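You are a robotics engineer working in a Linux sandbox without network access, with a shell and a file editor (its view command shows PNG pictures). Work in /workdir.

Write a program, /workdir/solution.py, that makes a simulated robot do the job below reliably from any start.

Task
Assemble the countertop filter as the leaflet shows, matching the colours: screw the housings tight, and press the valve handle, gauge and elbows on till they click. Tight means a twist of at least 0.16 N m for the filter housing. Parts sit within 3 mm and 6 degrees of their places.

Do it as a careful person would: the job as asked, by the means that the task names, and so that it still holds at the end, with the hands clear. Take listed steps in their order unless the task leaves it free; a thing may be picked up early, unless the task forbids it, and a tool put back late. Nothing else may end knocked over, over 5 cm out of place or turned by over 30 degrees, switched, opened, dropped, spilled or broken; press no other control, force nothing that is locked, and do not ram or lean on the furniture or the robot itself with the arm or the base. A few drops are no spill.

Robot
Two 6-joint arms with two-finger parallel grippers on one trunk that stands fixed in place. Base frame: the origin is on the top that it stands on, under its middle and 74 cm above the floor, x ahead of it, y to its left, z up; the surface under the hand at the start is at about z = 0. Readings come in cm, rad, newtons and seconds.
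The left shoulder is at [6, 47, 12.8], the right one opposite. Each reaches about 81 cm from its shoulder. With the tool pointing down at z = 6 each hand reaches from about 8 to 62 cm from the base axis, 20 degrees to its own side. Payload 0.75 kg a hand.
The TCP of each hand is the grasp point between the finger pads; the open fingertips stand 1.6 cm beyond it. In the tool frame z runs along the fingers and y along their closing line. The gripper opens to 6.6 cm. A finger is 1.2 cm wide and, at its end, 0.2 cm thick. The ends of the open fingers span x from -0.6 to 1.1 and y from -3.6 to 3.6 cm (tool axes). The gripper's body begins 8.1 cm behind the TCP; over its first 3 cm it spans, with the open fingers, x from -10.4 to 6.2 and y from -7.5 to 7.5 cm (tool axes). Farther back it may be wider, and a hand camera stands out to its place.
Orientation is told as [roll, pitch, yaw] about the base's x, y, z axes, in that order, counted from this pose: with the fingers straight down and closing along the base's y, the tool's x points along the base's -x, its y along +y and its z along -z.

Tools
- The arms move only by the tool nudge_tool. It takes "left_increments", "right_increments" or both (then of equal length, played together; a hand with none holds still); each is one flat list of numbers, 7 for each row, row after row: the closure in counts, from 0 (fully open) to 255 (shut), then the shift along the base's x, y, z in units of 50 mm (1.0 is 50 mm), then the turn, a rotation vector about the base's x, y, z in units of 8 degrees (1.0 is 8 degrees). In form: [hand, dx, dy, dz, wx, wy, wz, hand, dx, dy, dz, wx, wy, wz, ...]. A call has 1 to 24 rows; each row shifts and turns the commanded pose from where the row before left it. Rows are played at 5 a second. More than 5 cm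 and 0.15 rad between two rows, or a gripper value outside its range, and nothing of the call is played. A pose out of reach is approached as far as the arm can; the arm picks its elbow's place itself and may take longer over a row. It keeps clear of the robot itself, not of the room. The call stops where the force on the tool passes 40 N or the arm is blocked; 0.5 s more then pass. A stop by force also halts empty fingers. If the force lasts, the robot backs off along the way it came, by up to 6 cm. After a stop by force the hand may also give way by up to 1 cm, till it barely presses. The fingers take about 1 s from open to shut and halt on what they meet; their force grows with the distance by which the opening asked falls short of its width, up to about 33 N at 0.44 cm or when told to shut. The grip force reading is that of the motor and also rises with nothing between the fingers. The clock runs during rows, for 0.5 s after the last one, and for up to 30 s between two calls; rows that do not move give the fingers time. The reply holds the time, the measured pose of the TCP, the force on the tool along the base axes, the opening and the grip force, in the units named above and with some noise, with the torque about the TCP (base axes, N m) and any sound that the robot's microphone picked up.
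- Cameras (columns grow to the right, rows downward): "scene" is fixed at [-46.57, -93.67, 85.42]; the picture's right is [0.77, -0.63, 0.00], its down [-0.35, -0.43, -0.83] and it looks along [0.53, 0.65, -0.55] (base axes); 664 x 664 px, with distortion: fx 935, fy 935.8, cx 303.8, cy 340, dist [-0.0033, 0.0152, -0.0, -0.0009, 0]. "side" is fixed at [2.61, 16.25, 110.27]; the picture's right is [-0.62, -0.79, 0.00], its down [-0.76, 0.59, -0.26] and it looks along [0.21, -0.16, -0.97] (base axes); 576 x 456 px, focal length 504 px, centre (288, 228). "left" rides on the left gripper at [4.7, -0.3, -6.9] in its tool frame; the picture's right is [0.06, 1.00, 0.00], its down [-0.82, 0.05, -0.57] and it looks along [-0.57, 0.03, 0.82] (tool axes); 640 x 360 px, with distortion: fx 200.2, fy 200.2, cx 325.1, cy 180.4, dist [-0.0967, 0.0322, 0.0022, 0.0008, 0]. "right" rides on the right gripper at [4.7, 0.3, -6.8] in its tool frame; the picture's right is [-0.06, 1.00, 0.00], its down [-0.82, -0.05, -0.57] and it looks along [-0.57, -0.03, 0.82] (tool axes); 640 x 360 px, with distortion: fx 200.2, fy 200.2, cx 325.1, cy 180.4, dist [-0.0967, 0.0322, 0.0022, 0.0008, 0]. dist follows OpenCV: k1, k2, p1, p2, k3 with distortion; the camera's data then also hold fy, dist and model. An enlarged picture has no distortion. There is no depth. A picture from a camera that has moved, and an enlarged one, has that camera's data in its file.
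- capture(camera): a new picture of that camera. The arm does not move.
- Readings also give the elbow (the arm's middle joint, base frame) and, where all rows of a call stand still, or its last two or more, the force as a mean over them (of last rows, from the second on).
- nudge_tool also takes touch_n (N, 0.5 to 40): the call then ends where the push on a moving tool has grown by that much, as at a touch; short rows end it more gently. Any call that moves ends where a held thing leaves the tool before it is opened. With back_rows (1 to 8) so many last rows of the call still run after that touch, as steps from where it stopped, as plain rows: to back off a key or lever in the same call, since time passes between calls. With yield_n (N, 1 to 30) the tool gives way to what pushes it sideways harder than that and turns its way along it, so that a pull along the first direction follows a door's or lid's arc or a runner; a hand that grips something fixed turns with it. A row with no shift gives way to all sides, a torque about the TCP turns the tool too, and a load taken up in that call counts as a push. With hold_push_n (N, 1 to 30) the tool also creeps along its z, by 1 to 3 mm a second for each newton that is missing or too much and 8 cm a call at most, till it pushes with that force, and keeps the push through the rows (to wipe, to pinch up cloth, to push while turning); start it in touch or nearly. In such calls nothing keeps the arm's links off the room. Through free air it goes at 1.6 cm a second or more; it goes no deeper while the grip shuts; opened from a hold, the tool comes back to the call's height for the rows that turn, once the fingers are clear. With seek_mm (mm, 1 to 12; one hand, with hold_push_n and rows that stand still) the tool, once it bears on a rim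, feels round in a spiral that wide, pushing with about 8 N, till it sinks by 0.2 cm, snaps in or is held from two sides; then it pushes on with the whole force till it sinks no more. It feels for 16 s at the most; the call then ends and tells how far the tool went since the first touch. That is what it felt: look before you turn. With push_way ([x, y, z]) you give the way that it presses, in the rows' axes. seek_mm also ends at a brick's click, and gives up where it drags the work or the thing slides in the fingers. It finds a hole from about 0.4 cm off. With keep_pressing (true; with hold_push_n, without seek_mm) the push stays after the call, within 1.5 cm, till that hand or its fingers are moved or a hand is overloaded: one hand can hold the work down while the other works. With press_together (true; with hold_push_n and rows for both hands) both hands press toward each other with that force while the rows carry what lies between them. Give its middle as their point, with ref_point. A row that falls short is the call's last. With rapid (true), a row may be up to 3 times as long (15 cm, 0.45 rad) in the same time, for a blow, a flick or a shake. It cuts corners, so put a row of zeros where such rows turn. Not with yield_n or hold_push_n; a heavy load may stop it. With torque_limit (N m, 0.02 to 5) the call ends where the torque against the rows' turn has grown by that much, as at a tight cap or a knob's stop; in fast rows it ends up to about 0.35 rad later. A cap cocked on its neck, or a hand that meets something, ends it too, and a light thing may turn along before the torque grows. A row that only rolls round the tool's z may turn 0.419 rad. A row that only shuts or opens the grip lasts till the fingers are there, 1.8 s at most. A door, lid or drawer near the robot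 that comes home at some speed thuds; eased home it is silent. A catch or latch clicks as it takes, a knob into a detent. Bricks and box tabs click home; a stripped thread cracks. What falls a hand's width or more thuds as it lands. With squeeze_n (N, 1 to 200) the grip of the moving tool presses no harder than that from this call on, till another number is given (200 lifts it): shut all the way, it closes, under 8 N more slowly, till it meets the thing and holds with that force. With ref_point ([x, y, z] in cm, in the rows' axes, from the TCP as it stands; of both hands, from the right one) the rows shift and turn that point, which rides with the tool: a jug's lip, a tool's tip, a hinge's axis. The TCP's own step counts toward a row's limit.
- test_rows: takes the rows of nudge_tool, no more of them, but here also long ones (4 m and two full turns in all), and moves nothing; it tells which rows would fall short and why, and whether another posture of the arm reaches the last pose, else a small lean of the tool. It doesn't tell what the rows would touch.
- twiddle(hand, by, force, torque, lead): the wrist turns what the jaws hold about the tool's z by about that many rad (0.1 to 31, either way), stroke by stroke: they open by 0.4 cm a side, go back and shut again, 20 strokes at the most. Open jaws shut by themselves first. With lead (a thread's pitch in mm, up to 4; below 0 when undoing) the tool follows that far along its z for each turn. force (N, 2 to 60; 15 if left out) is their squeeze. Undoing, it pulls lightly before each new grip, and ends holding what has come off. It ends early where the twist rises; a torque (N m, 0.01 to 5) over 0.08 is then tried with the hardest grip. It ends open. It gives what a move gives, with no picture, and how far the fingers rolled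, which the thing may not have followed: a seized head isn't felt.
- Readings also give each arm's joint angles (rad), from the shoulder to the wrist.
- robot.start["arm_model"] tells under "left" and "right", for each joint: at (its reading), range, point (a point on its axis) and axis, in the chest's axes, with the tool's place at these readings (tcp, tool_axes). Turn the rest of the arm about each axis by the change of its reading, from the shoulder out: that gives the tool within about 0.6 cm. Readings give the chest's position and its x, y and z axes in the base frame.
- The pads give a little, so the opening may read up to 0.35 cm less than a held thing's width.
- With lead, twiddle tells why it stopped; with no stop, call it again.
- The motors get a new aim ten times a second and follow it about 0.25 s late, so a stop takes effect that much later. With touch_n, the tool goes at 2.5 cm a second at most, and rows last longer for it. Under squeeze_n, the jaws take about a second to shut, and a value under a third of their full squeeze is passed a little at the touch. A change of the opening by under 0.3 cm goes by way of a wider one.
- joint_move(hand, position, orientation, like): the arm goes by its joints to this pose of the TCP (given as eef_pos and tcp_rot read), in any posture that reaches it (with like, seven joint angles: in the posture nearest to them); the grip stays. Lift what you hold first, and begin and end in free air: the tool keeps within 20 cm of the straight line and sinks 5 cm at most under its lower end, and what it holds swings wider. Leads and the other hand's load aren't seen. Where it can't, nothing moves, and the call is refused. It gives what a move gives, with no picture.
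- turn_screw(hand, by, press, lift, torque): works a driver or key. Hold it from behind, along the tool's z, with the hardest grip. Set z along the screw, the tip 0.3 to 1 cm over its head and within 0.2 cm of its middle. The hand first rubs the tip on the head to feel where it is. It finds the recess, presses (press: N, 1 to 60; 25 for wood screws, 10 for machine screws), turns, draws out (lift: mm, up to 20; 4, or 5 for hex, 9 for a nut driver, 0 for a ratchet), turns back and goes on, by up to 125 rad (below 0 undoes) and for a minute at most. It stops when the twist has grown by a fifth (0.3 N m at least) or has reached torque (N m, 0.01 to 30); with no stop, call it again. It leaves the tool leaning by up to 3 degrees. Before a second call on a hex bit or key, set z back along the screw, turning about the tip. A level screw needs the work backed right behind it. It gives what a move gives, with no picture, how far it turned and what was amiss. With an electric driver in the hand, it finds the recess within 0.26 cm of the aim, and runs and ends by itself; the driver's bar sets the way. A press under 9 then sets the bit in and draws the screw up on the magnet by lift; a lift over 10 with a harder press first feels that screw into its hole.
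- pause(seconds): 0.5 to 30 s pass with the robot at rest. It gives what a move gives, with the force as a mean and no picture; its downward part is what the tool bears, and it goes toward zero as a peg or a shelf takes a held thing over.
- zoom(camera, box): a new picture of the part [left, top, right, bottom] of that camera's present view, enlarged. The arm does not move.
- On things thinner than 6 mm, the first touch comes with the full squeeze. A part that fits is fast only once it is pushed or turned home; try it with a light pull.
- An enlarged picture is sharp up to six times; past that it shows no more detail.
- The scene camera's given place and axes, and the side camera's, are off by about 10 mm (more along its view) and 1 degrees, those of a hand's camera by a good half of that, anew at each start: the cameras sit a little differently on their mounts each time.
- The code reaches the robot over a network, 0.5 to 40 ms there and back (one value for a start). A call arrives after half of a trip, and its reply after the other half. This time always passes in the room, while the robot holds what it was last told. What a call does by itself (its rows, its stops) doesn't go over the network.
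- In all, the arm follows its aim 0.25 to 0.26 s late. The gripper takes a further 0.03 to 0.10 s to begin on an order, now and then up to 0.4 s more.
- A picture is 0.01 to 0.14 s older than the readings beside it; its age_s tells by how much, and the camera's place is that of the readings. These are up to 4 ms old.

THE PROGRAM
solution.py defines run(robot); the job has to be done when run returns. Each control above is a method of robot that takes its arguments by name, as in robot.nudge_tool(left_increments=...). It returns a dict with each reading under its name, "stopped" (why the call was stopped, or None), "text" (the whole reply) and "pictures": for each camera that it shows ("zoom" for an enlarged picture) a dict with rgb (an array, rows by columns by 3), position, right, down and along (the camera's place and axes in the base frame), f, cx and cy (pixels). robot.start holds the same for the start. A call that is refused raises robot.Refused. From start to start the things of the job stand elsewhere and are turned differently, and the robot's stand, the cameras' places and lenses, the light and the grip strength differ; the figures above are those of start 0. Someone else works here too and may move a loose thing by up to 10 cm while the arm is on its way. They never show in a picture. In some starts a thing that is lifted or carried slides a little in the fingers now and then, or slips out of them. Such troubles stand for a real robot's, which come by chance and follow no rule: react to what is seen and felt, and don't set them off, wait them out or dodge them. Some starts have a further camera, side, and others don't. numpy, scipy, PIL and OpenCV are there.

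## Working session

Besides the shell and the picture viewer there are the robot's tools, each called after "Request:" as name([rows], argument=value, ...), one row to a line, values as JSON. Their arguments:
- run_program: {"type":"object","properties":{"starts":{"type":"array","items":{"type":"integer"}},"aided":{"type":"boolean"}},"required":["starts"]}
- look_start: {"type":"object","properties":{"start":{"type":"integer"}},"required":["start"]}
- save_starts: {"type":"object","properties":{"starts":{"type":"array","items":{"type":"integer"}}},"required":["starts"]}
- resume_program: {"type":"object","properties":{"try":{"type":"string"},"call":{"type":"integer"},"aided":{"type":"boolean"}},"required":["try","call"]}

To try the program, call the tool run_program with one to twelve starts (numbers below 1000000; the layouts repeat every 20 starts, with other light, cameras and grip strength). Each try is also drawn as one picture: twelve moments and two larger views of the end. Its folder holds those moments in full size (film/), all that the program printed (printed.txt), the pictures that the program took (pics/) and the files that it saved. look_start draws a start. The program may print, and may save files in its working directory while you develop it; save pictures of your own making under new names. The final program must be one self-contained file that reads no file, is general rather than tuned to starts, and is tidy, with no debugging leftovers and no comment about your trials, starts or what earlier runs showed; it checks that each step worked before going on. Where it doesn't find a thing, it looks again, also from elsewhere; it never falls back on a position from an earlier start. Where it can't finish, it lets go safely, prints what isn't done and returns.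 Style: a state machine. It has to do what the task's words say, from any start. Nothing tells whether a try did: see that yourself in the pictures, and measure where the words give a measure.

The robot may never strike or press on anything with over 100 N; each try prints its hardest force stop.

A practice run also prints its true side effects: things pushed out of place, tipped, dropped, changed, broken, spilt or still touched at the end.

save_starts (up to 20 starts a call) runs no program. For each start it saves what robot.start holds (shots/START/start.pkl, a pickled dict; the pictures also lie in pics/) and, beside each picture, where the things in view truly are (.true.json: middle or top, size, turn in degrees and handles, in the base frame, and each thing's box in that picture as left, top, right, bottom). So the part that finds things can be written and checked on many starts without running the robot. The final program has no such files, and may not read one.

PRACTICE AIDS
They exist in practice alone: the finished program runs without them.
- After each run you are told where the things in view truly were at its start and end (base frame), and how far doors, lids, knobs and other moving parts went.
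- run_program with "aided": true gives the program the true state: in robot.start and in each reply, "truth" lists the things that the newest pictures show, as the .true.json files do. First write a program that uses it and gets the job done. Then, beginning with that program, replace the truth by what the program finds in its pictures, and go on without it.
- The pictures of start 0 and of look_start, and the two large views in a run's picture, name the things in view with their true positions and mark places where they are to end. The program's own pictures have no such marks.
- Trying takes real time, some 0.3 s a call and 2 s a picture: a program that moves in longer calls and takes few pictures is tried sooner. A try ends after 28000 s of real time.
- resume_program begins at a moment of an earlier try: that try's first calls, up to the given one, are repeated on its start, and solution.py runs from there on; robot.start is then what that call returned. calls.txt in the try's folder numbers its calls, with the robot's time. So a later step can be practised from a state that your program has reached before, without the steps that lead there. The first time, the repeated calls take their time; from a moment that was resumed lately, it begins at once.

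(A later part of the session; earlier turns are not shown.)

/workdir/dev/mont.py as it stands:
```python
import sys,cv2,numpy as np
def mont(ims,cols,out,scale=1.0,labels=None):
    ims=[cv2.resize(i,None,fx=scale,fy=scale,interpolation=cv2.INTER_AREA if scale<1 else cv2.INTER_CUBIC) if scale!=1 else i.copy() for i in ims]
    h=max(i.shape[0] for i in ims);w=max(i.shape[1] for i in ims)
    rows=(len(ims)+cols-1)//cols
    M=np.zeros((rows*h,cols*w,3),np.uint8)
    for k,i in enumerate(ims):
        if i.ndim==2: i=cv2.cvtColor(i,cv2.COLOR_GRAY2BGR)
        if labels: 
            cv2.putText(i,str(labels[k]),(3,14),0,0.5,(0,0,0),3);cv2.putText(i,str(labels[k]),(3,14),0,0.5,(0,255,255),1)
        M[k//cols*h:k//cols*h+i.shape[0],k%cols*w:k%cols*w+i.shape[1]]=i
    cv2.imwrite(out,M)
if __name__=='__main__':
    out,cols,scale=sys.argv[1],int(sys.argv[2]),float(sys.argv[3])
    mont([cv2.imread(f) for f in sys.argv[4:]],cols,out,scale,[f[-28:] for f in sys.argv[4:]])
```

View /workdir/v/a.png

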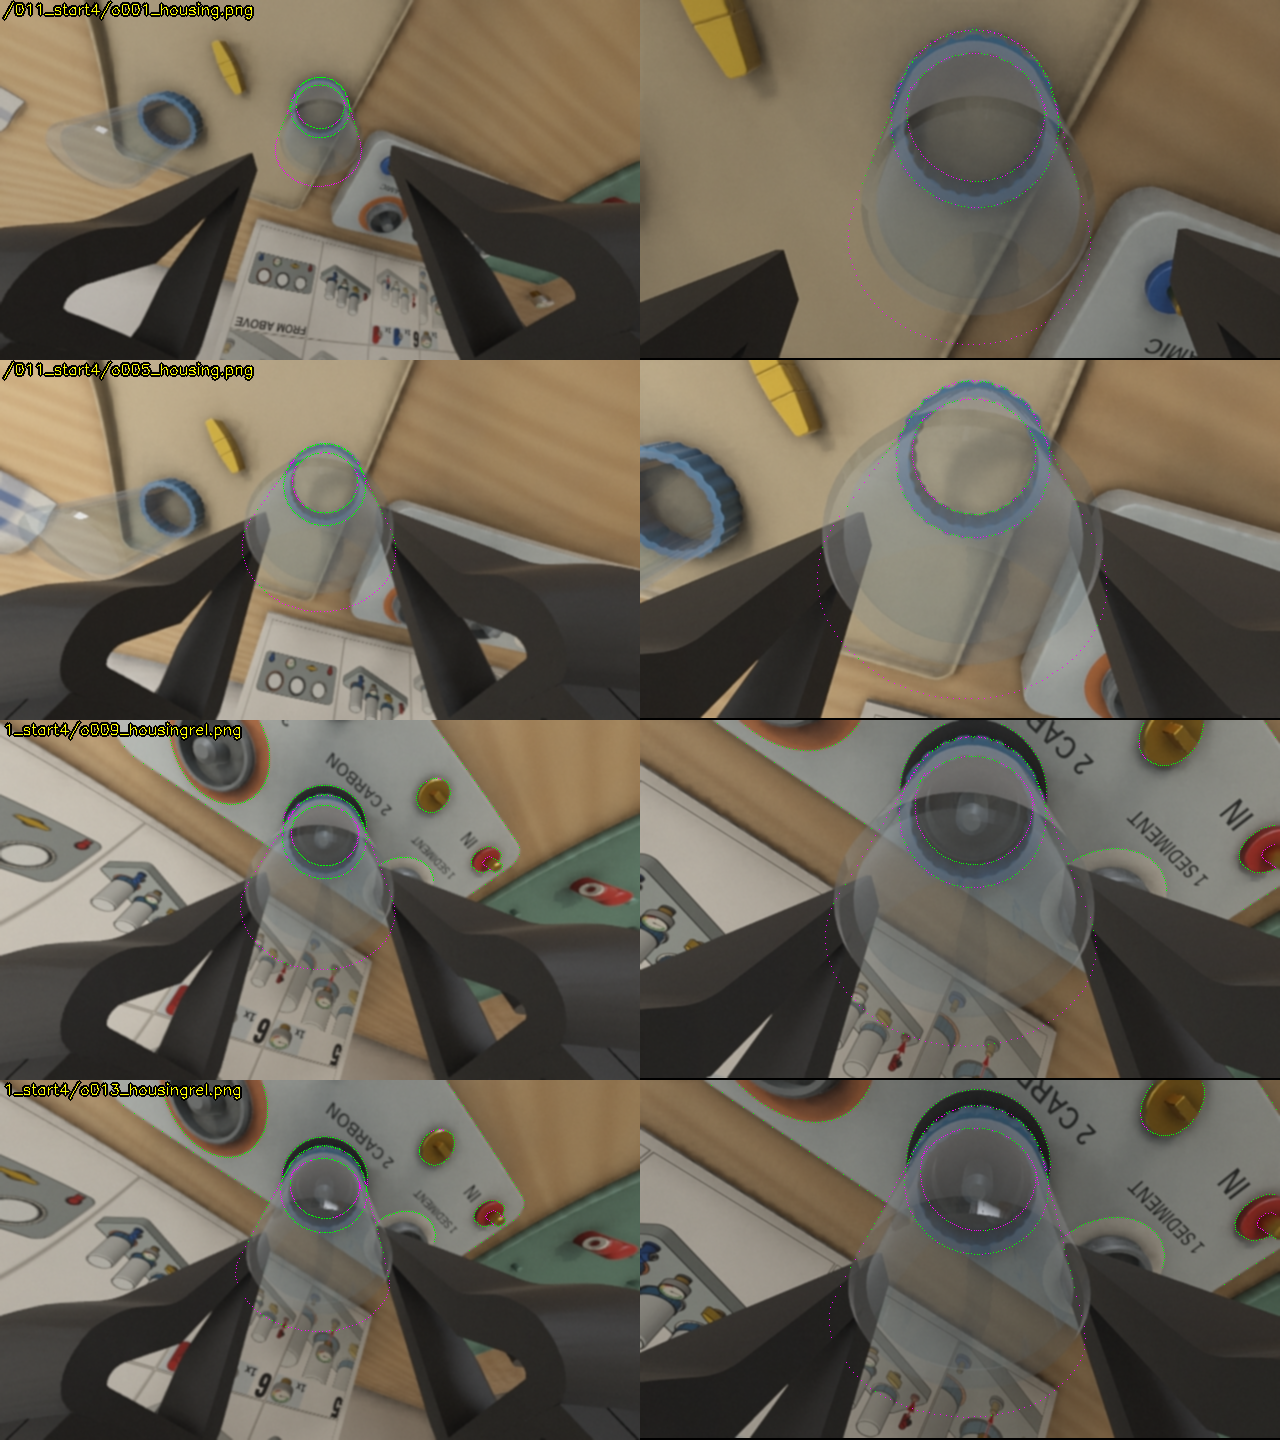

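```bash
cd /workdir && ls . src dev runs && cat src/00_head.py src/10_geometry.py src/20_shapes.py
```

```text
.:
dev
pics
runs
shots
solution.py
src
start0
v

dev:
__pycache__
a1.py
base0.py
base1.py
c1.py
g1.py
g2.py
g3.py
g4.py
geo.py
lib.py
mont.py
t1.py
tab.py

runs:
002_start15
003_start15
004_start15
005_start13
006_start13
007_start4
008_start4
009_start13
010_start4
011_start4

src:
00_head.py
10_geometry.py
20_shapes.py
30_vision.py
40_kinematics.py
"""Assemble the countertop filter."""
import itertools
from dataclasses import dataclass, field
from enum import Enum, auto
from functools import cached_property

import cv2
import numpy as np
from scipy.spatial import ConvexHull
from scipy.spatial.transform import Rotation


# ---------------------------------------------------------------------------
# Geometry. Lengths are in cm, angles in rad, poses are 4 x 4 matrices.
# ---------------------------------------------------------------------------

DEG = np.pi / 180
X, Y, Z = np.eye(3)


def turn(vector):
    """The pose that turns by a rotation vector."""
    pose = np.eye(4)
    pose[:3, :3] = cv2.Rodrigues(np.asarray(vector, float))[0]
    return pose


def shift(vector):
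    pose = np.eye(4)
    pose[:3, 3] = vector
    return pose


def turn_about(point, vector):
    return shift(point) @ turn(vector) @ shift(-np.asarray(point))


def inverse(pose):
    result = np.eye(4)
    result[:3, :3] = pose[:3, :3].T
    result[:3, 3] = -pose[:3, 3] @ pose[:3, :3]
    return result


def apply(pose, points):
    return np.asarray(points, float) @ pose[:3, :3].T + pose[:3, 3]


def rotation_vector(pose):
    return Rotation.from_matrix(pose[:3, :3]).as_rotvec()


def norm(vectors):
    return np.linalg.norm(vectors, axis=-1)


def unit(vectors):
    return vectors / (norm(vectors)[..., None] + 1e-12)


def wrap(angle, period=2 * np.pi):
    return (angle + period / 2) % period - period / 2


def swing(start, end):
    """The shortest rotation vector from one unit vector to another."""
    axis = np.cross(start, end)
    return unit(axis) * np.arctan2(norm(axis), start @ end)


def tilt_of(pose):
    return np.arccos(np.clip(pose[2, 2], -1, 1))


def yaw_of(pose):
    """The turn about the vertical that is left when the pose's tilt is taken out."""
    return np.arctan2(pose[1, 0] - pose[0, 1], pose[0, 0] + pose[1, 1])


def upright(place, yaw=0.0):
    return shift(place) @ turn(Z * yaw)


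def circle(radius, z=0.0, centre=(0, 0), start=0.0, end=360.0, count=49):
    angles = np.linspace(start, end, count) * DEG
    return np.c_[centre[0] + radius * np.cos(angles), centre[1] + radius * np.sin(angles), np.full(count, z)]


def lathe(profile, centre=(0, 0), count=49):
    """The points of a round body, from its (radius, z) pairs."""
    return np.vstack([circle(radius, z, centre, count=count)[1:] for radius, z in profile])


def box(xs, ys, zs):
    return np.array(list(itertools.product(xs, ys, zs)), float)


# ---------------------------------------------------------------------------
# What the things look like
# ---------------------------------------------------------------------------

@dataclass(frozen=True)
class Paint:
    """A colour and the step in log(R), log(G), log(B) that marks its border.

    `bounds` takes log(R/G), log(B/G) and log(G), and gives values that are all above zero for this colour.
    """
    bounds: object
    lead: tuple = None
    step: float = 0.15
    leeway: float = 0.12

    def covers(self, logs, strict=False):
        green = logs[..., 1]
        margin = np.minimum.reduce(self.bounds(logs[..., 0] - green, logs[..., 2] - green, green))
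        return margin > (0 if strict else -self.leeway)

    def contrast(self, inside, outside):
        change = inside - outside
        return (norm(change) if self.lead is None else change @ np.float32(self.lead)) / self.step


RED = Paint(lambda r, b, g: [r - 0.42, r + b - 0.27], (1, -1.5, 0.5), 0.2)
BLUE = Paint(lambda r, b, g: [b - 0.16, b - r - 0.3], (-0.5, -0.5, 1), 0.2)
SKY = Paint(lambda r, b, g: [b - 0.02, b - r - 0.12], (-1, 0, 1), 0.1, 0.05)
ORANGE = Paint(lambda r, b, g: [r - 0.42, -b - 0.3, 0.27 - abs(r + b)], (1, -1, 0), 0.12)
YELLOW = Paint(lambda r, b, g: [-b - r - 0.42, r], (-0.5, 1.5, -1), 0.2)
GREEN = Paint(lambda r, b, g: [-r - 0.2, -b - 0.22, -r - b - 0.58], (-0.5, 1, -0.5))
SCALE = Paint(lambda r, b, g: [np.hypot(r - 0.06, b + 0.1) - 0.3], (0, 0, -1), 0.2)
BLACK = Paint(lambda r, b, g: [(4.25 - g) / 6, 0.15 - abs(r - 0.05), 0.17 - abs(b + 0.05)], (0, -1, 0), 0.22, 0.06)
WHITE = Paint(lambda r, b, g: [(g - 4.4) / 8, 0.11 - abs(r - 0.07), 0.12 - abs(b + 0.08)], None, 0.17, 0.04)
CREAM = Paint(WHITE.bounds, (1, 0, 0), 0.08, 0.06)
GREY = Paint(lambda r, b, g: [(g - 4.0) / 8, 0.1 - abs(r), 0.11 - abs(b + 0.04)], (-1, 0, 1), 0.15, 0.05)
GLASS = Paint(lambda r, b, g: [g], (-1, 0, 1), 0.05)
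DARKER = Paint(lambda r, b, g: [g], (0, -1, 0))


class Solid:
    """A convex body. Its outline depends on where it is seen from."""

    def __init__(self, points, paint=None, weight=1.0):
        self.points, self.paint, self.weight = np.asarray(points, float), paint, weight

    @cached_property
    def planes(self):
        return np.unique(ConvexHull(self.points).equations.round(4), axis=0)

    def outline(self, pose):
        """Starts and ends of the border's pieces, with the paint on their left in the picture."""
        seen = apply(pose, self.points)
        points, seen = self.points[seen[:, 2] > 0.5], seen[seen[:, 2] > 0.5]
        if len(points) < 3:
            return points[:0], points[:0]
        order = cv2.convexHull(np.float32(1000 * seen[:, :2] / seen[:, 2:]), clockwise=True, returnPoints=False).ravel()
        return points[order], points[np.roll(order, -1)]

    def hides(self, pose, seen, margin, reach=1.0):
        """Which of the lines of sight, followed to `reach` times their length, pass through the body."""
        normals = self.planes[:, :3] @ pose[:3, :3].T
        room = margin - self.planes[:, 3] + normals @ pose[:3, 3]
        rate = seen @ normals.T
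        crossing = room / np.where(abs(rate) < 1e-9, 1e-9, rate)
        enter = np.where(rate < 0, crossing, 0).max(1)
        leave = np.where(rate >= 0, crossing, reach).min(1)
        return np.maximum(enter, 0) < np.minimum(leave, reach)

    def gap(self, points):
        """A lower bound of the points' distances from the body, below zero inside it."""
        return (points @ self.planes[:, :3].T + self.planes[:, 3]).max(-1)


class Patch:
    """A flat, painted area that faces up, given by its border, anticlockwise."""

    def __init__(self, points, paint, weight=1.0):
        self.points, self.paint, self.weight = points, paint, weight

    def outline(self, pose):
        count = len(self.points) - 1 if inverse(pose)[2, 3] > self.points[0, 2] else 0
        return self.points[:count], self.points[1:count + 1]


class Bore:
    """A round hole along z through which the background shows."""

    def __init__(self, radius, bottom, top, paint, weight=1.0):
        self.rim, self.ends, self.paint, self.weight = circle(radius)[::-1], (bottom, top), paint, weight

    def outline(self, pose):
        starts, ends = self.rim[:-1].copy(), self.rim[1:].copy()
        wall_shows = ((inverse(pose)[:3, 3] - starts) * starts).sum(1) < 0
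        starts[:, 2] = ends[:, 2] = np.where(wall_shows, *self.ends)
        return starts, ends


@dataclass
class Shape:
    solids: list
    borders: list


PLATE_TOP = 3.0
SOCKETS = {"sediment": (-8.8, 2.8), "carbon": (0.0, 2.8), "ceramic": (8.8, 2.8)}
STUBS = {"red": (-12.2, -4.2), "valve": (-4.4, -4.2), "gauge": (4.4, -4.2), "blue": (12.2, -4.2)}


def foot_shape():
    """Its origin is the middle of the plate's top; x runs from IN to OUT, y from the stubs to the sockets."""
    corners = [(x * 13.37, y * 5.17) for x in (-1, 1) for y in (-1, 1)]
    plate = Solid(np.vstack([lathe([(1.63, -2.35), (1.63, -0.15), (1.48, 0)], at, 25) for at in corners]), GREY, 0.4)
    rings = [Patch(circle(3.3, 0, SOCKETS[name], count=97), paint)
             for name, paint in (("sediment", CREAM), ("carbon", BLACK), ("ceramic", ORANGE))]
    discs = [Solid(lathe([(1.1, 0), (1.1, 0.44), (1.04, 0.5)], STUBS[name]), paint)
             for name, paint in (("red", RED), ("valve", YELLOW), ("blue", BLUE))]
    discs.append(Solid(lathe([(1.1, 0), (1.1, 0.44), (1.04, 0.5)], STUBS["gauge"]), DARKER, 0.3))
    pins = [Solid(lathe([(radius, 0.5), (radius, top - 0.1), (radius - 0.1, top)], STUBS[name], 25), YELLOW, 0.5)
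            for name, radius, top in (("red", 0.4, 1.8), ("gauge", 0.55, 1.7), ("blue", 0.4, 1.8))]
    blade = Solid(box((-0.5, 0.5), (-0.2, 0.2), (0.5, 1.5)) + [*STUBS["valve"], 0])
    necks = [Solid(lathe(profile, at, 25)) for at in SOCKETS.values()
             for profile in ([(2.33, 0), (2.33, 1.2)], [(0.65, 0), (0.65, 2.4)])]
    return Shape([*discs, *pins, blade, *necks], [plate, *rings, *discs, *pins])


def cartridge_shape(paint):
    body = Solid(lathe([(1.8, 0), (1.8, 8.2)]), paint)
    return Shape([body], [body, Patch(circle(0.7, 8.0), DARKER)])


def housing_shape():
    collar = Solid(lathe([(2.78, 0), (2.78, 1.4)]), SKY)
    tube = Solid(lathe([(2.75, 0), (2.75, 9.0), (2.45, 9.3)]), GLASS, 0.5)
    return Shape([tube], [collar, Bore(2.42, 0, 1.4, SKY), tube])


def handle_shape():
    body = Solid(np.vstack([box((-x, x), (-y, y), [z]) for z, cut in ((0, 0.08), (0.08, 0), (1.52, 0), (1.6, 0.08))
                            for x, y in ((0.54, 0.6 - cut), (2.12 - cut, 0.345 - cut), (2.2 - cut, 0.265 - cut))]), YELLOW)
    return Shape([body], [body])


def gauge_shape():
    head, stem = Solid(lathe([(2.0, 1.3), (2.0, 2.65), (1.9, 2.8)], count=25)), Solid(lathe([(1.1, 0), (1.1, 1.3)], count=13))
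    band = np.vstack([circle(1.64, 2.8, start=-35, end=215), circle(1.36, 2.8, start=215, end=-35)])
    return Shape([head, stem], [Patch(np.vstack([band, band[:1]]), SCALE), Patch(circle(0.19, 2.8), DARKER)])


def elbow_shape(paint):
    """Its spout points along -y."""
    dome = [(0.39 + 0.46 * np.cos(angle), 2.64 + 0.46 * np.sin(angle)) for angle in np.linspace(0, np.pi / 2, 6)]
    sideways = shift(Z * 2.22) @ turn(X * np.pi / 2)
    barrel = Solid(lathe([(0.85, 0), *dome], count=33), paint)
    spout = Solid(apply(sideways, lathe([(0.72, 0), (0.72, 1.9)], count=33)), paint)
    collet = Solid(apply(sideways, lathe([(0.62, 1.95), (0.62, 2.2)], count=13)))
    return Shape([barrel, spout, collet], [barrel, spout])


def finger_shape(width):
    """Both fingers in the tool's frame; their borders are those of the last 3 cm."""
    def section(side, z, xs, ys):
        return box(xs, [side * (width / 2 + 0.06 + y) for y in ys], [z])

    tips, roots = [], []
    for side in (-1, 1):
        middle = section(side, -1.4, (-1.67, 1.41), (0.41, 1.62))
        tips.append(Solid(np.vstack([section(side, 1.6, (-0.38, 0.78), (0, 0.35)), middle]), BLACK))
        roots.append(Solid(np.vstack([middle, section(side, -3.4, (-2.6, 2.1), (0.6, 2.7)),
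                                      section(side, -5.3, (-3.2, 3.1), (0.7, 3.1)), section(side, -7.7, (-2.3, 2.3), (0.7, 3.1))])))
    return Shape(tips + roots, tips)
```

```bash
cd /workdir && cat src/30_vision.py src/40_kinematics.py
```

```text
# ---------------------------------------------------------------------------
# Vision: shapes are fitted to the borders of their paint
# ---------------------------------------------------------------------------

class Picture:
    def __init__(self, data):
        self.rgb = cv2.GaussianBlur(np.float32(data["rgb"]), (0, 0), 0.7)
        self.size = np.array(self.rgb.shape[1::-1])
        self.focal = np.array([data["f"], data.get("fy", data["f"])])
        self.centre = np.array([data["cx"], data["cy"]])
        self.distortion = np.array(data.get("dist", np.zeros(5)), float)
        self.pose = shift(data["position"])
        self.pose[:3, :3] = Rotation.from_matrix(np.array([data["right"], data["down"], data["along"]]).T).as_matrix()

    @cached_property
    def logs(self):
        return np.log(self.rgb + 8)

    def project(self, points):
        """Pixels of points in the camera's frame."""
        x, y = np.moveaxis(np.clip(points[..., :2] / np.maximum(points[..., 2:], 0.1), -4, 4), -1, 0)
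        k1, k2, p1, p2, k3 = self.distortion
        r = x * x + y * y
        gain = 1 + r * (k1 + r * (k2 + r * k3))
        return self.centre + self.focal * np.stack([x * gain + 2 * p1 * x * y + p2 * (r + 2 * x * x),
                                                    y * gain + 2 * p2 * x * y + p1 * (r + 2 * y * y)], -1)

    def rays(self, pixels):
        """Lines of sight in the camera's frame."""
        flat = (np.reshape(pixels, (-1, 1, 2)) - self.centre) / self.focal
        flat = cv2.undistortPointsIter(flat, np.eye(3), self.distortion, None, None, (cv2.TERM_CRITERIA_COUNT, 30, 0))
        return np.c_[flat[:, 0], np.ones(len(flat))]

    def shows(self, pixels, margin=3):
        return ((pixels > margin) & (pixels < self.size - 1 - margin)).all(-1)

    def find_border(self, pixels, normals, paint, reach):
        """How far out along each normal the paint ends, and where such an end was found."""
        offsets = np.arange(-np.ceil(reach) - 3, np.ceil(reach) + 3.1, 0.5)
        where = np.float32(pixels[:, None] + offsets[:, None] * normals[:, None])
        colours = np.maximum(cv2.remap(self.rgb, where, None, cv2.INTER_CUBIC, borderMode=cv2.BORDER_REPLICATE), 0)
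        logs = np.log(colours + 8)
        slope = norm(colours[:, 5:-3] - colours[:, 3:-5])
        before, here, after = slope[:, :-2], slope[:, 1:-1], slope[:, 2:]
        inside, outside, offsets = logs[:, :-10], logs[:, 10:], offsets[5:-5]
        contrast = paint.contrast(inside, outside)
        steep = 5 * here > norm(colours[:, :-10] - colours[:, 10:])
        valid = (here >= before) & (here > after) & steep & (contrast > 1) & paint.covers(inside)
        merit = np.where(valid, np.sqrt(np.clip(contrast, 0, 4) * here) * np.exp(-(offsets / reach) ** 2), 0)
        best = np.arange(len(pixels)), merit.argmax(1)
        bend = np.minimum(before[best] - 2 * here[best] + after[best], -1e-6)
        return offsets[best[1]] + np.clip(0.25 * (before[best] - after[best]) / bend, -0.5, 0.5), valid[best]


def border_samples(picture, shape, pose, blockers):
    """For each border: points of it that show, with their pixels and outward normals."""
    for border in shape.borders:
        starts, ends = border.outline(pose)
        if not len(starts):
            continue
        lengths = norm(unit(apply(pose, ends)) - unit(apply(pose, starts))) * picture.focal[0] + 1e-9
        total = np.r_[0, np.cumsum(lengths)]
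        along = np.arange(0, total[-1], np.clip(total[-1] / 150, 1.5, 6))
        piece = np.searchsorted(total, along, "right") - 1
        directions = (ends - starts)[piece]
        points = starts[piece] + directions * ((along - total[piece]) / lengths[piece])[:, None]
        seen = apply(pose, points)
        keep = np.flatnonzero(picture.shows(picture.project(seen)) & (seen[:, 2] > 1))
        for solid in shape.solids:
            if solid is not border and solid.paint is not GLASS and len(keep):
                alike = solid.paint is border.paint
                keep = keep[~solid.hides(pose, seen[keep], 0.03 * alike, 9.0 if alike else 0.995)]
        for solid, place in blockers:
            if len(keep):
                keep = keep[~solid.hides(place, seen[keep], 0.08)]
        if len(keep):
            pixels = picture.project(seen[keep])
            tangents = unit(picture.project(apply(pose, points[keep] + 1e-3 * unit(directions[keep]))) - pixels)
            yield border, points[keep], pixels, np.c_[-tangents[:, 1], tangents[:, 0]]


@dataclass
class Fit:
    pose: np.ndarray
    share: float = 0.0
    count: int = 0
    covariance: np.ndarray = field(default_factory=lambda: np.eye(6))

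    def doubt(self, point):
        """The standard error across z of a point of the shape."""
        rates = np.c_[np.cross(point, [X, Y]), [X, Y]]
        return np.sqrt(np.trace(rates @ self.covariance @ rates.T))


def fit_shape(pictures, shape, guess, blockers=(), reach=0.5, slack=(0.1, 0.1, 0.1, 2, 2, 2), prior=None):
    """Refine a shape's pose in the frame of the camera that took the pictures.

    `reach` is how far off the guess may look, `slack` how far the pose may turn about and
    shift along the shape's own axes from `prior`. The fit's share is the part of the borders
    in view that was found where the pose puts it.
    """
    prior = guess if prior is None else prior
    fit, pose, stiffness = Fit(guess), guess, 1 / np.square(slack)
    for narrowing in (1, 0.7, 0.45, 0.25, 0.12, 0, 0):
        found, expected = [], 0.0
        for picture in pictures:
            for border, points, pixels, normals in border_samples(picture, shape, pose, blockers):
                scale = picture.focal[0] / np.median(apply(pose, points)[:, 2])
                span = np.clip(narrowing * reach * scale, max(2, 0.05 * scale), 60)
                offsets, valid = picture.find_border(pixels, normals, border.paint, span)
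                expected += border.weight * len(points)
                if valid.any():
                    pixels, normals = (pixels + offsets[:, None] * normals)[valid], normals[valid]
                    rays = picture.rays(pixels)
                    planes = np.cross(rays, picture.rays(pixels + np.c_[normals[:, 1], -normals[:, 0]]))
                    planes /= (planes * picture.rays(pixels + normals)).sum(1)[:, None]
                    found.append(np.c_[points[valid], planes, np.tile([border.weight, span / 3], (len(rays), 1))])
        if sum(map(len, found)) < 10:
            return Fit(guess)
        found = np.vstack(found)
        points, planes, trust, spread = found[:, :3], found[:, 3:6], found[:, 6], found[:, 7]
        for _ in range(4):
            seen = apply(pose, points)
            errors = (planes * seen).sum(1) / seen[:, 2]
            rates = planes @ pose[:3, :3] / seen[:, 2:]
            rates = np.c_[np.cross(points, rates), rates]
            weights = trust / (1 + (errors / spread) ** 2) ** 2 / (2 * spread) ** 2
            drift = inverse(prior) @ pose
            covariance = np.linalg.inv(rates.T @ (rates * weights[:, None]) + np.diag(stiffness))
            step = -covariance @ (rates.T @ (weights * errors) + stiffness * np.r_[rotation_vector(drift), drift[:3, 3]])
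            pose = pose @ shift(step[3:]) @ turn(step[:3])
        close = abs(errors) < 1.8 * spread
        fit = Fit(pose, trust[close].sum() / expected, int(close.sum()), covariance)
    return fit


# ---------------------------------------------------------------------------
# Kinematics
# ---------------------------------------------------------------------------

POINT_DOWN = turn(Y * np.pi)
FLANGE = turn(Y * np.pi / 2)
MOVING_JOINTS = [0, 1, 3, 4, 5, 6]


class Linkage:
    """Waist, shoulder, elbow and a wrist whose three axes meet; the left arm mirrors the right."""

    def __init__(self, model, chest):
        points, at = np.array(model["point"]), model["at"]
        side = model["axis"][0][2]
        self.signs = np.array([side, 1, 1, side, 1, side])
        self.limits = np.array(model["range"])[MOVING_JOINTS]
        self.shoulder = points[1] + chest
        self.upper, self.fore, self.tool = norm(np.diff([points[1], points[3], points[5], model["tcp"]], axis=0))
        upper, heading = points[3] - points[1], side * at[0]
        self.crook = np.arctan2(upper[0] * np.cos(heading) + upper[1] * np.sin(heading), upper[2]) - at[1]

    def pose(self, joints):
        waist, shoulder, elbow, roll, pitch, spin = joints
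        return (upright(self.shoulder, waist) @ turn(Y * (shoulder + self.crook)) @ shift(Z * self.upper)
                @ turn(Y * (elbow - self.crook - np.pi / 2)) @ shift(X * self.fore)
                @ turn(X * roll) @ turn(Y * pitch) @ turn(X * spin) @ shift(X * self.tool) @ FLANGE)

    def stretch(self, pose):
        """How much farther the wrist could go from the shoulder."""
        return self.upper + self.fore - norm(apply(pose, -Z * self.tool) - self.shoulder)

    def joints(self, pose):
        wrist = apply(pose, -Z * self.tool) - self.shoulder
        span = min(norm(wrist), self.upper + self.fore - 1e-6)
        waist = np.arctan2(wrist[1], wrist[0])
        bend = np.arccos((span ** 2 - self.upper ** 2 - self.fore ** 2) / (2 * self.upper * self.fore))
        lean = np.arctan2(norm(wrist[:2]), wrist[2]) - np.arctan2(self.fore * np.sin(bend), self.upper + self.fore * np.cos(bend))
        rest = inverse(turn(Z * waist) @ turn(Y * (lean + bend - np.pi / 2))) @ pose @ inverse(FLANGE)
        return np.array([waist, lean - self.crook, bend + self.crook, np.arctan2(rest[1, 0], -rest[2, 0]),
                         np.arccos(np.clip(rest[0, 0], -1, 1)), np.arctan2(rest[0, 1], rest[0, 2])])
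```

```bash
cd /workdir && cat dev/lib.py dev/base0.py dev/base1.py; echo ------; diff <(cat dev/base1.py) solution.py
```

```text
import glob,json,pickle,sys,os,time
import numpy as np
np.set_printoptions(precision=3,suppress=True,linewidth=220)
for _f in sorted(glob.glob('/workdir/src/*.py')): exec(compile(open(_f).read(),_f,'exec'))
sys.path.insert(0,'/workdir/dev')
from mont import mont
def load(f):
    j=json.load(open(f[:-4]+'.json')); j['rgb']=cv2.imread(f)[...,::-1]; p=Picture(j); p.raw=j['rgb']; return p
def draw(pic,items,im=None,sc=1):
    if im is None: im=cv2.resize(np.ascontiguousarray(np.uint8(np.clip(pic.rgb,0,255))[...,::-1]),None,fx=sc,fy=sc,interpolation=cv2.INTER_CUBIC)
    for shape,pose,bl in items:
        for border,points,px,n in border_samples(pic,shape,pose,bl):
            o,ok=pic.find_border(px,n,border.paint,3)
            for u,k in zip((px+0.5)*sc-0.5,ok&(abs(o)<1.3)): im[int(round(u[1])),int(round(u[0]))]=(0,255,0) if k else (255,0,255)
    return im
def eul(T): return Rotation.from_matrix(T[:3,:3]).as_euler('xyz',degrees=True)
def p6(T): return np.r_[T[:3,3],rotation_vector(T)/DEG]
import numpy as np, cv2, pickle, time, os
from scipy.spatial.transform import Rotation as Rot
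np.set_printoptions(precision=3,suppress=True,linewidth=200)
R0=np.diag([-1.,1,-1])
def rv(v): return Rot.from_rotvec(v).as_matrix()
def Rdown(yaw,pitch=0,roll=0): return Rot.from_euler('xyz',[roll,pitch,yaw],degrees=True).as_matrix()@R0
class Bot:
    def __init__(s,robot):
        s.r=robot; s.last=robot.start; s.log=[('start',{},s.strip(robot.start))]
        s.cmd={h:list(s.pose(h)) for h in('left','right')}; s.grip={'left':0,'right':0}
    def strip(s,r):
        d=dict(r); d['pictures']={c:{k:v for k,v in p.items() if k!='rgb'} for c,p in r.get('pictures',{}).items()}; return d
    def call(s,name,**k):
        r=getattr(s.r,name)(**k); s.log.append((name,k,s.strip(r)))
        if 'left_eef_pos' in r: s.last=r
        return r
    def pose(s,h): return np.array(s.last[h+'_eef_pos']),Rot.from_euler('xyz',s.last[h+'_tcp_rot']).as_matrix()@R0
    def to(s,h,p=None,R=None,grip=None,step=3,still=0,n=1,**k):
        p0,Ra=s.cmd[h]; p=p0 if p is None else np.array(p,float); R=Ra if R is None else R
        if grip is not None: s.grip[h]=grip
        w=Rot.from_matrix(R@Ra.T).as_rotvec(); d=p-p0
        n=max(n,int(np.ceil(np.linalg.norm(d)/step)),int(np.ceil(np.linalg.norm(w)/0.14)))
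        rows=[[s.grip[h],*(d/n/5),*(np.degrees(w)/n/8)]]*n+[[s.grip[h]]+[0]*6]*still
        for i in range(0,len(rows),24):
            r=s.call('nudge_tool',**{h+'_increments':[float(x) for q in rows[i:i+24] for x in q]},**k)
            if r['stopped']: print('STOP',r['stopped']); break
        s.cmd[h]=[p,R]; return r
    def by(s,h,d,**k): return s.to(h,s.cmd[h][0]+np.array(d),**k)
    def err(s,h):
        p,R=s.pose(h); return np.r_[p-s.cmd[h][0],np.degrees(Rot.from_matrix(R@s.cmd[h][1].T).as_rotvec())]
    def save(s): pickle.dump(s.log,open('log.pkl','wb'))
def proj(c,p):
    d=np.array(p)-c['position']; z=d@c['along']; x,y=(d@c['right'])/z,(d@c['down'])/z; r=x*x+y*y; k=c.get('dist',[0,0]); g=1+k[0]*r+k[1]*r*r
    return np.array([c['cx']+c['f']*x*g, c['cy']+c['f']*y*g])
def zoom_at(b,cam,c,p,half):
    u=proj(c,p); H,W=c['rgb'].shape[:2]; d=(np.array(p)-c['position'])@c['along']; h=half*c['f']/d; w=h*W/H
    u=np.clip(u,[w,h],[W-w,H-h])
    return b.call('zoom',camera=cam,box=[int(u[0]-w),int(u[1]-h),int(u[0]+w),int(u[1]+h)])
import sys; sys.path.insert(0,'/workdir/dev')
from lib import *
from base0 import Bot,Rdown
def T_of(p,R):
    T=shift(p); T[:3,:3]=R; return T
def qread(b,K,h): return np.array(b.last[h+'_joint angles'])[MOVING_JOINTS]*K.signs
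SH=dict(sediment=cartridge_shape(WHITE),carbon=cartridge_shape(BLACK),ceramic=cartridge_shape(ORANGE),housing=housing_shape(),valve=handle_shape(),gauge=gauge_shape(),red=elbow_shape(RED),blue=elbow_shape(BLUE)); FOOT=foot_shape()
NAMES={'sediment cartridge':'sediment','carbon cartridge':'carbon','ceramic cartridge':'ceramic','filter housing':'housing','valve handle':'valve','pressure gauge':'gauge','red elbow':'red','blue elbow':'blue','filter foot':'foot'}
def true_pose(t):
    k=NAMES[t['name']]; T=upright([*t['centre'][:2],t['foot_top_z'][0]+(3 if k=='foot' else 0)],t['yaw']*DEG)
    return T@shift(Y*0.53) if k in('red','blue') else T
def grid(pic,shape,T,offs,bl=()):
    sc=np.zeros(len(offs))
    for border,P,px,n in border_samples(pic,shape,T,bl):
        P,n=P[::2],n[::2]; uv=pic.project(apply(T,P)[None]+offs[:,None])
        i=cv2.remap(pic.logs,np.float32(uv-2*n),None,1); o=cv2.remap(pic.logs,np.float32(uv+2*n),None,1)
        sc+=border.weight*(np.clip(border.paint.contrast(i,o),0,2)*border.paint.covers(i)*pic.shows(uv)).sum(1)
    return shift(offs[sc.argmax()])@T
class X1(Bot):
    def __init__(s,robot):
        super().__init__(robot); s.n=0
        st=robot.start
        if 'arm_model' in st and st['time']==0:
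            s.T={}
            for t in st['truth']:
                if t['name'] in NAMES: s.T.setdefault(NAMES[t['name']],[]).append(true_pose(t))
            s.M={};s.M0={}
            for h in('left','right'):
                p=Picture(st['pictures'][h]); M=inverse(p.pose)@T_of(*s.pose(h)); s.M0[h]=M; F=finger_shape(6.6); g=np.arange(-1.5,1.51,0.15)
                G=grid(p,F,M,box(g,g,g)); r=fit_shape([p],F,G,reach=0.25,slack=(.008,.008,.008,1,1,1)); s.M[h]=r.pose; print(h,r.share,p6(inverse(M)@r.pose))
            s.W={h:s.T['foot'][0] for h in s.M}; s.held={'left':None,'right':None}
    def keep(s): pickle.dump({k:v for k,v in s.__dict__.items() if k not in('r','log','last')},open(f'state{len(s.log)-1}.pkl','wb')); print('KEPT at call',len(s.log)-1)
    def restore(s,f): s.__dict__.update(pickle.load(open(f,'rb')))
    def Tp(s,h): return T_of(*s.pose(h))
    def go(s,h,T,**k): return s.to(h,T[:3,3],T[:3,:3],**k)
    def fix(s,h,T,gain=1,**k):
        C=s.Tp(h); return s.to(h,s.cmd[h][0]+gain*(T[:3,3]-C[:3,3]),turn(gain*rotation_vector(T@inverse(C)))[:3,:3]@s.cmd[h][1],still=1,**k)
    def sync(s,h): s.cmd[h]=list(s.pose(h))
    def fingers(s,h): return [(x,s.M[h]) for x in finger_shape(s.last[h+'_width']).solids]
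    def cam(s,h): return s.Tp(h)@inverse(s.M[h])
    def pic(s,h): return Picture(s.call('capture',camera=h)['pictures'][h])
    def zoom(s,h,p,pts,m=8):
        uv=p.project(pts); lo=np.clip(uv.min(0)-m,0,p.size);hi=np.clip(uv.max(0)+m,0,p.size)
        return Picture(s.call('zoom',camera=h,box=[int(x) for x in(*lo,*hi)])['pictures']['zoom'])
    def show(s,pics,items,tag):
        s.n+=1; mont([draw(p,items) for p in pics],2,f'o{s.n:03d}_{tag}.png')
    def see(s,h,k,T,coarse=True):
        p=s.pic(h); S=SH[k]; G=inverse(s.cam(h))@T; bl=s.fingers(h)
        if coarse: g=np.arange(-2.4,2.41,0.15); G=grid(p,S,G,box(g,g,[-1,0,1]),bl)
        r=fit_shape([p],S,G,bl,reach=0.4,slack=(.03,.03,.2,2,2,1)); z=s.zoom(h,p,apply(r.pose,np.vstack([x.points for x in S.solids])))
        r=fit_shape([z],S,r.pose,bl,reach=0.2,slack=(.04,.04,.2,2,2,1)); s.show([p,z],[(S,r.pose,bl)],k); T=s.cam(h)@r.pose
        print(' see',k,T[:3,3],eul(T),round(r.share,2),r.count); return T
    def pick(s,h,k,T,yaw,tilt,ztip,up,opening=0,px=0.2):
        G=shift(Z*ztip)@turn(Z*(yaw*DEG-yaw_of(T)))@turn(-Y*tilt*DEG)@POINT_DOWN@shift([-px,0,-1.6])
        A=shift(Z*up)@T@G; s.to(h,np.r_[s.cmd[h][0][:2],max(20,s.cmd[h][0][2])]); s.to(h,np.r_[A[:2,3],20],A[:3,:3],grip=opening); s.go(h,A,still=2)
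        for i,u in enumerate((up*0.75,0,0)):
            T=s.see(h,k,T,i==0); s.fix(h,T@shift(Z*u)@G)
        T=s.see(h,k,T,False); print('  grasp err',p6(inverse(T@G)@s.Tp(h))); H=inverse(s.Tp(h))@T
        r=s.to(h,grip=255,still=2,squeeze_n=200); print('  width',r[h+'_width'],r[h+'_grip_force'])
        s.by(h,[0,0,4],still=2); s.held[h]=[k,H]; s.inhand(h)
    def inhand(s,h):
        k,H=s.held[h]; T=s.see(h,k,s.Tp(h)@H,False); H2=inverse(s.Tp(h))@T; print('  in hand change',p6(inverse(H)@H2),'bottom at',H2[:3,3],'axis',H2[:3,2]); s.held[h][1]=H2
    def rel(s,h,seat,first=False,zoom=True):
        p=s.pic(h); k,H=s.held[h]; S=SH[k]; bl=s.fingers(h); P=s.M[h]@H; pics=[p]
        if zoom: pics.append(s.zoom(h,p,apply(P,np.vstack([x.points for x in S.solids])),12))
        a=fit_shape(pics[-1:],S,P,bl,reach=0.25,slack=(.03,.03,.03,.3,.3,.3)); s.held[h][1]=inverse(s.M[h])@a.pose
        b2=bl+[(x,a.pose) for x in S.solids]; G=inverse(s.cam(h))@s.W[h]
        if first: G=fit_shape([p],FOOT,G,b2,reach=2).pose
        f=fit_shape(pics,FOOT,G,b2,reach=0.5); s.W[h]=s.cam(h)@f.pose; s.show(pics,[(S,a.pose,bl),(FOOT,f.pose,b2)],k+'rel')
        E=inverse(f.pose@seat)@a.pose; print(' rel',k,E[:3,3],eul(E),'sh',round(a.share,2),round(f.share,2),f.count,'slip',p6(inverse(H)@s.held[h][1]).round(2),'F',s.last[h+'_ft_force'],'e',s.err(h)[:3].round(2)); return E
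    def over(s,h,seat,ups,free_yaw=None):
        k,H=s.held[h]
        if free_yaw is not None: seat=seat@turn(Z*(free_yaw*DEG-yaw_of(s.W[h]@seat@inverse(H)@POINT_DOWN)))
        goal=lambda u:s.W[h]@seat@shift(Z*u)@inverse(s.held[h][1])
        A=goal(ups[0]); z=goal(8)[2,3]; s.to(h,np.r_[s.cmd[h][0][:2],z]); s.to(h,np.r_[A[:2,3],z],A[:3,:3]); s.go(h,A,still=2)
        for i,u in enumerate(ups[1:]):
            s.rel(h,seat,i==0); s.fix(h,goal(u))
        return seat,s.rel(h,seat)
    def brief(s,r): print('   >',r['stopped'],[l for l in r['text'].split('\n') if not l.startswith(('left_','right_','chest','time','left joints','right joints'))])
    def truth(s,*names):
        for t in s.log[-1][2].get('truth',[]):
            if NAMES.get(t['name']) in names: print('   TRUE',{k:v for k,v in t.items() if k not in('size','box')})
------
82a83,92
> def run(robot):
>     b=X1(robot); h='right'
>     b.to('left',[30,42,28],Rdown(0))
>     b.pick(h,'housing',b.T['housing'][2],30,0,6.3,5.5,px=0.1)
>     seat,E=b.over(h,shift([*SOCKETS['carbon'],0]),[4,2.5,1.8,1.6],free_yaw=45)
>     b.keep()
>     for i in range(4):
>         b.brief(b.by(h,[0,0,-0.5],still=2)); b.rel(h,seat)
>     b.truth('housing','foot'); b.keep()
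>     b.save()
```

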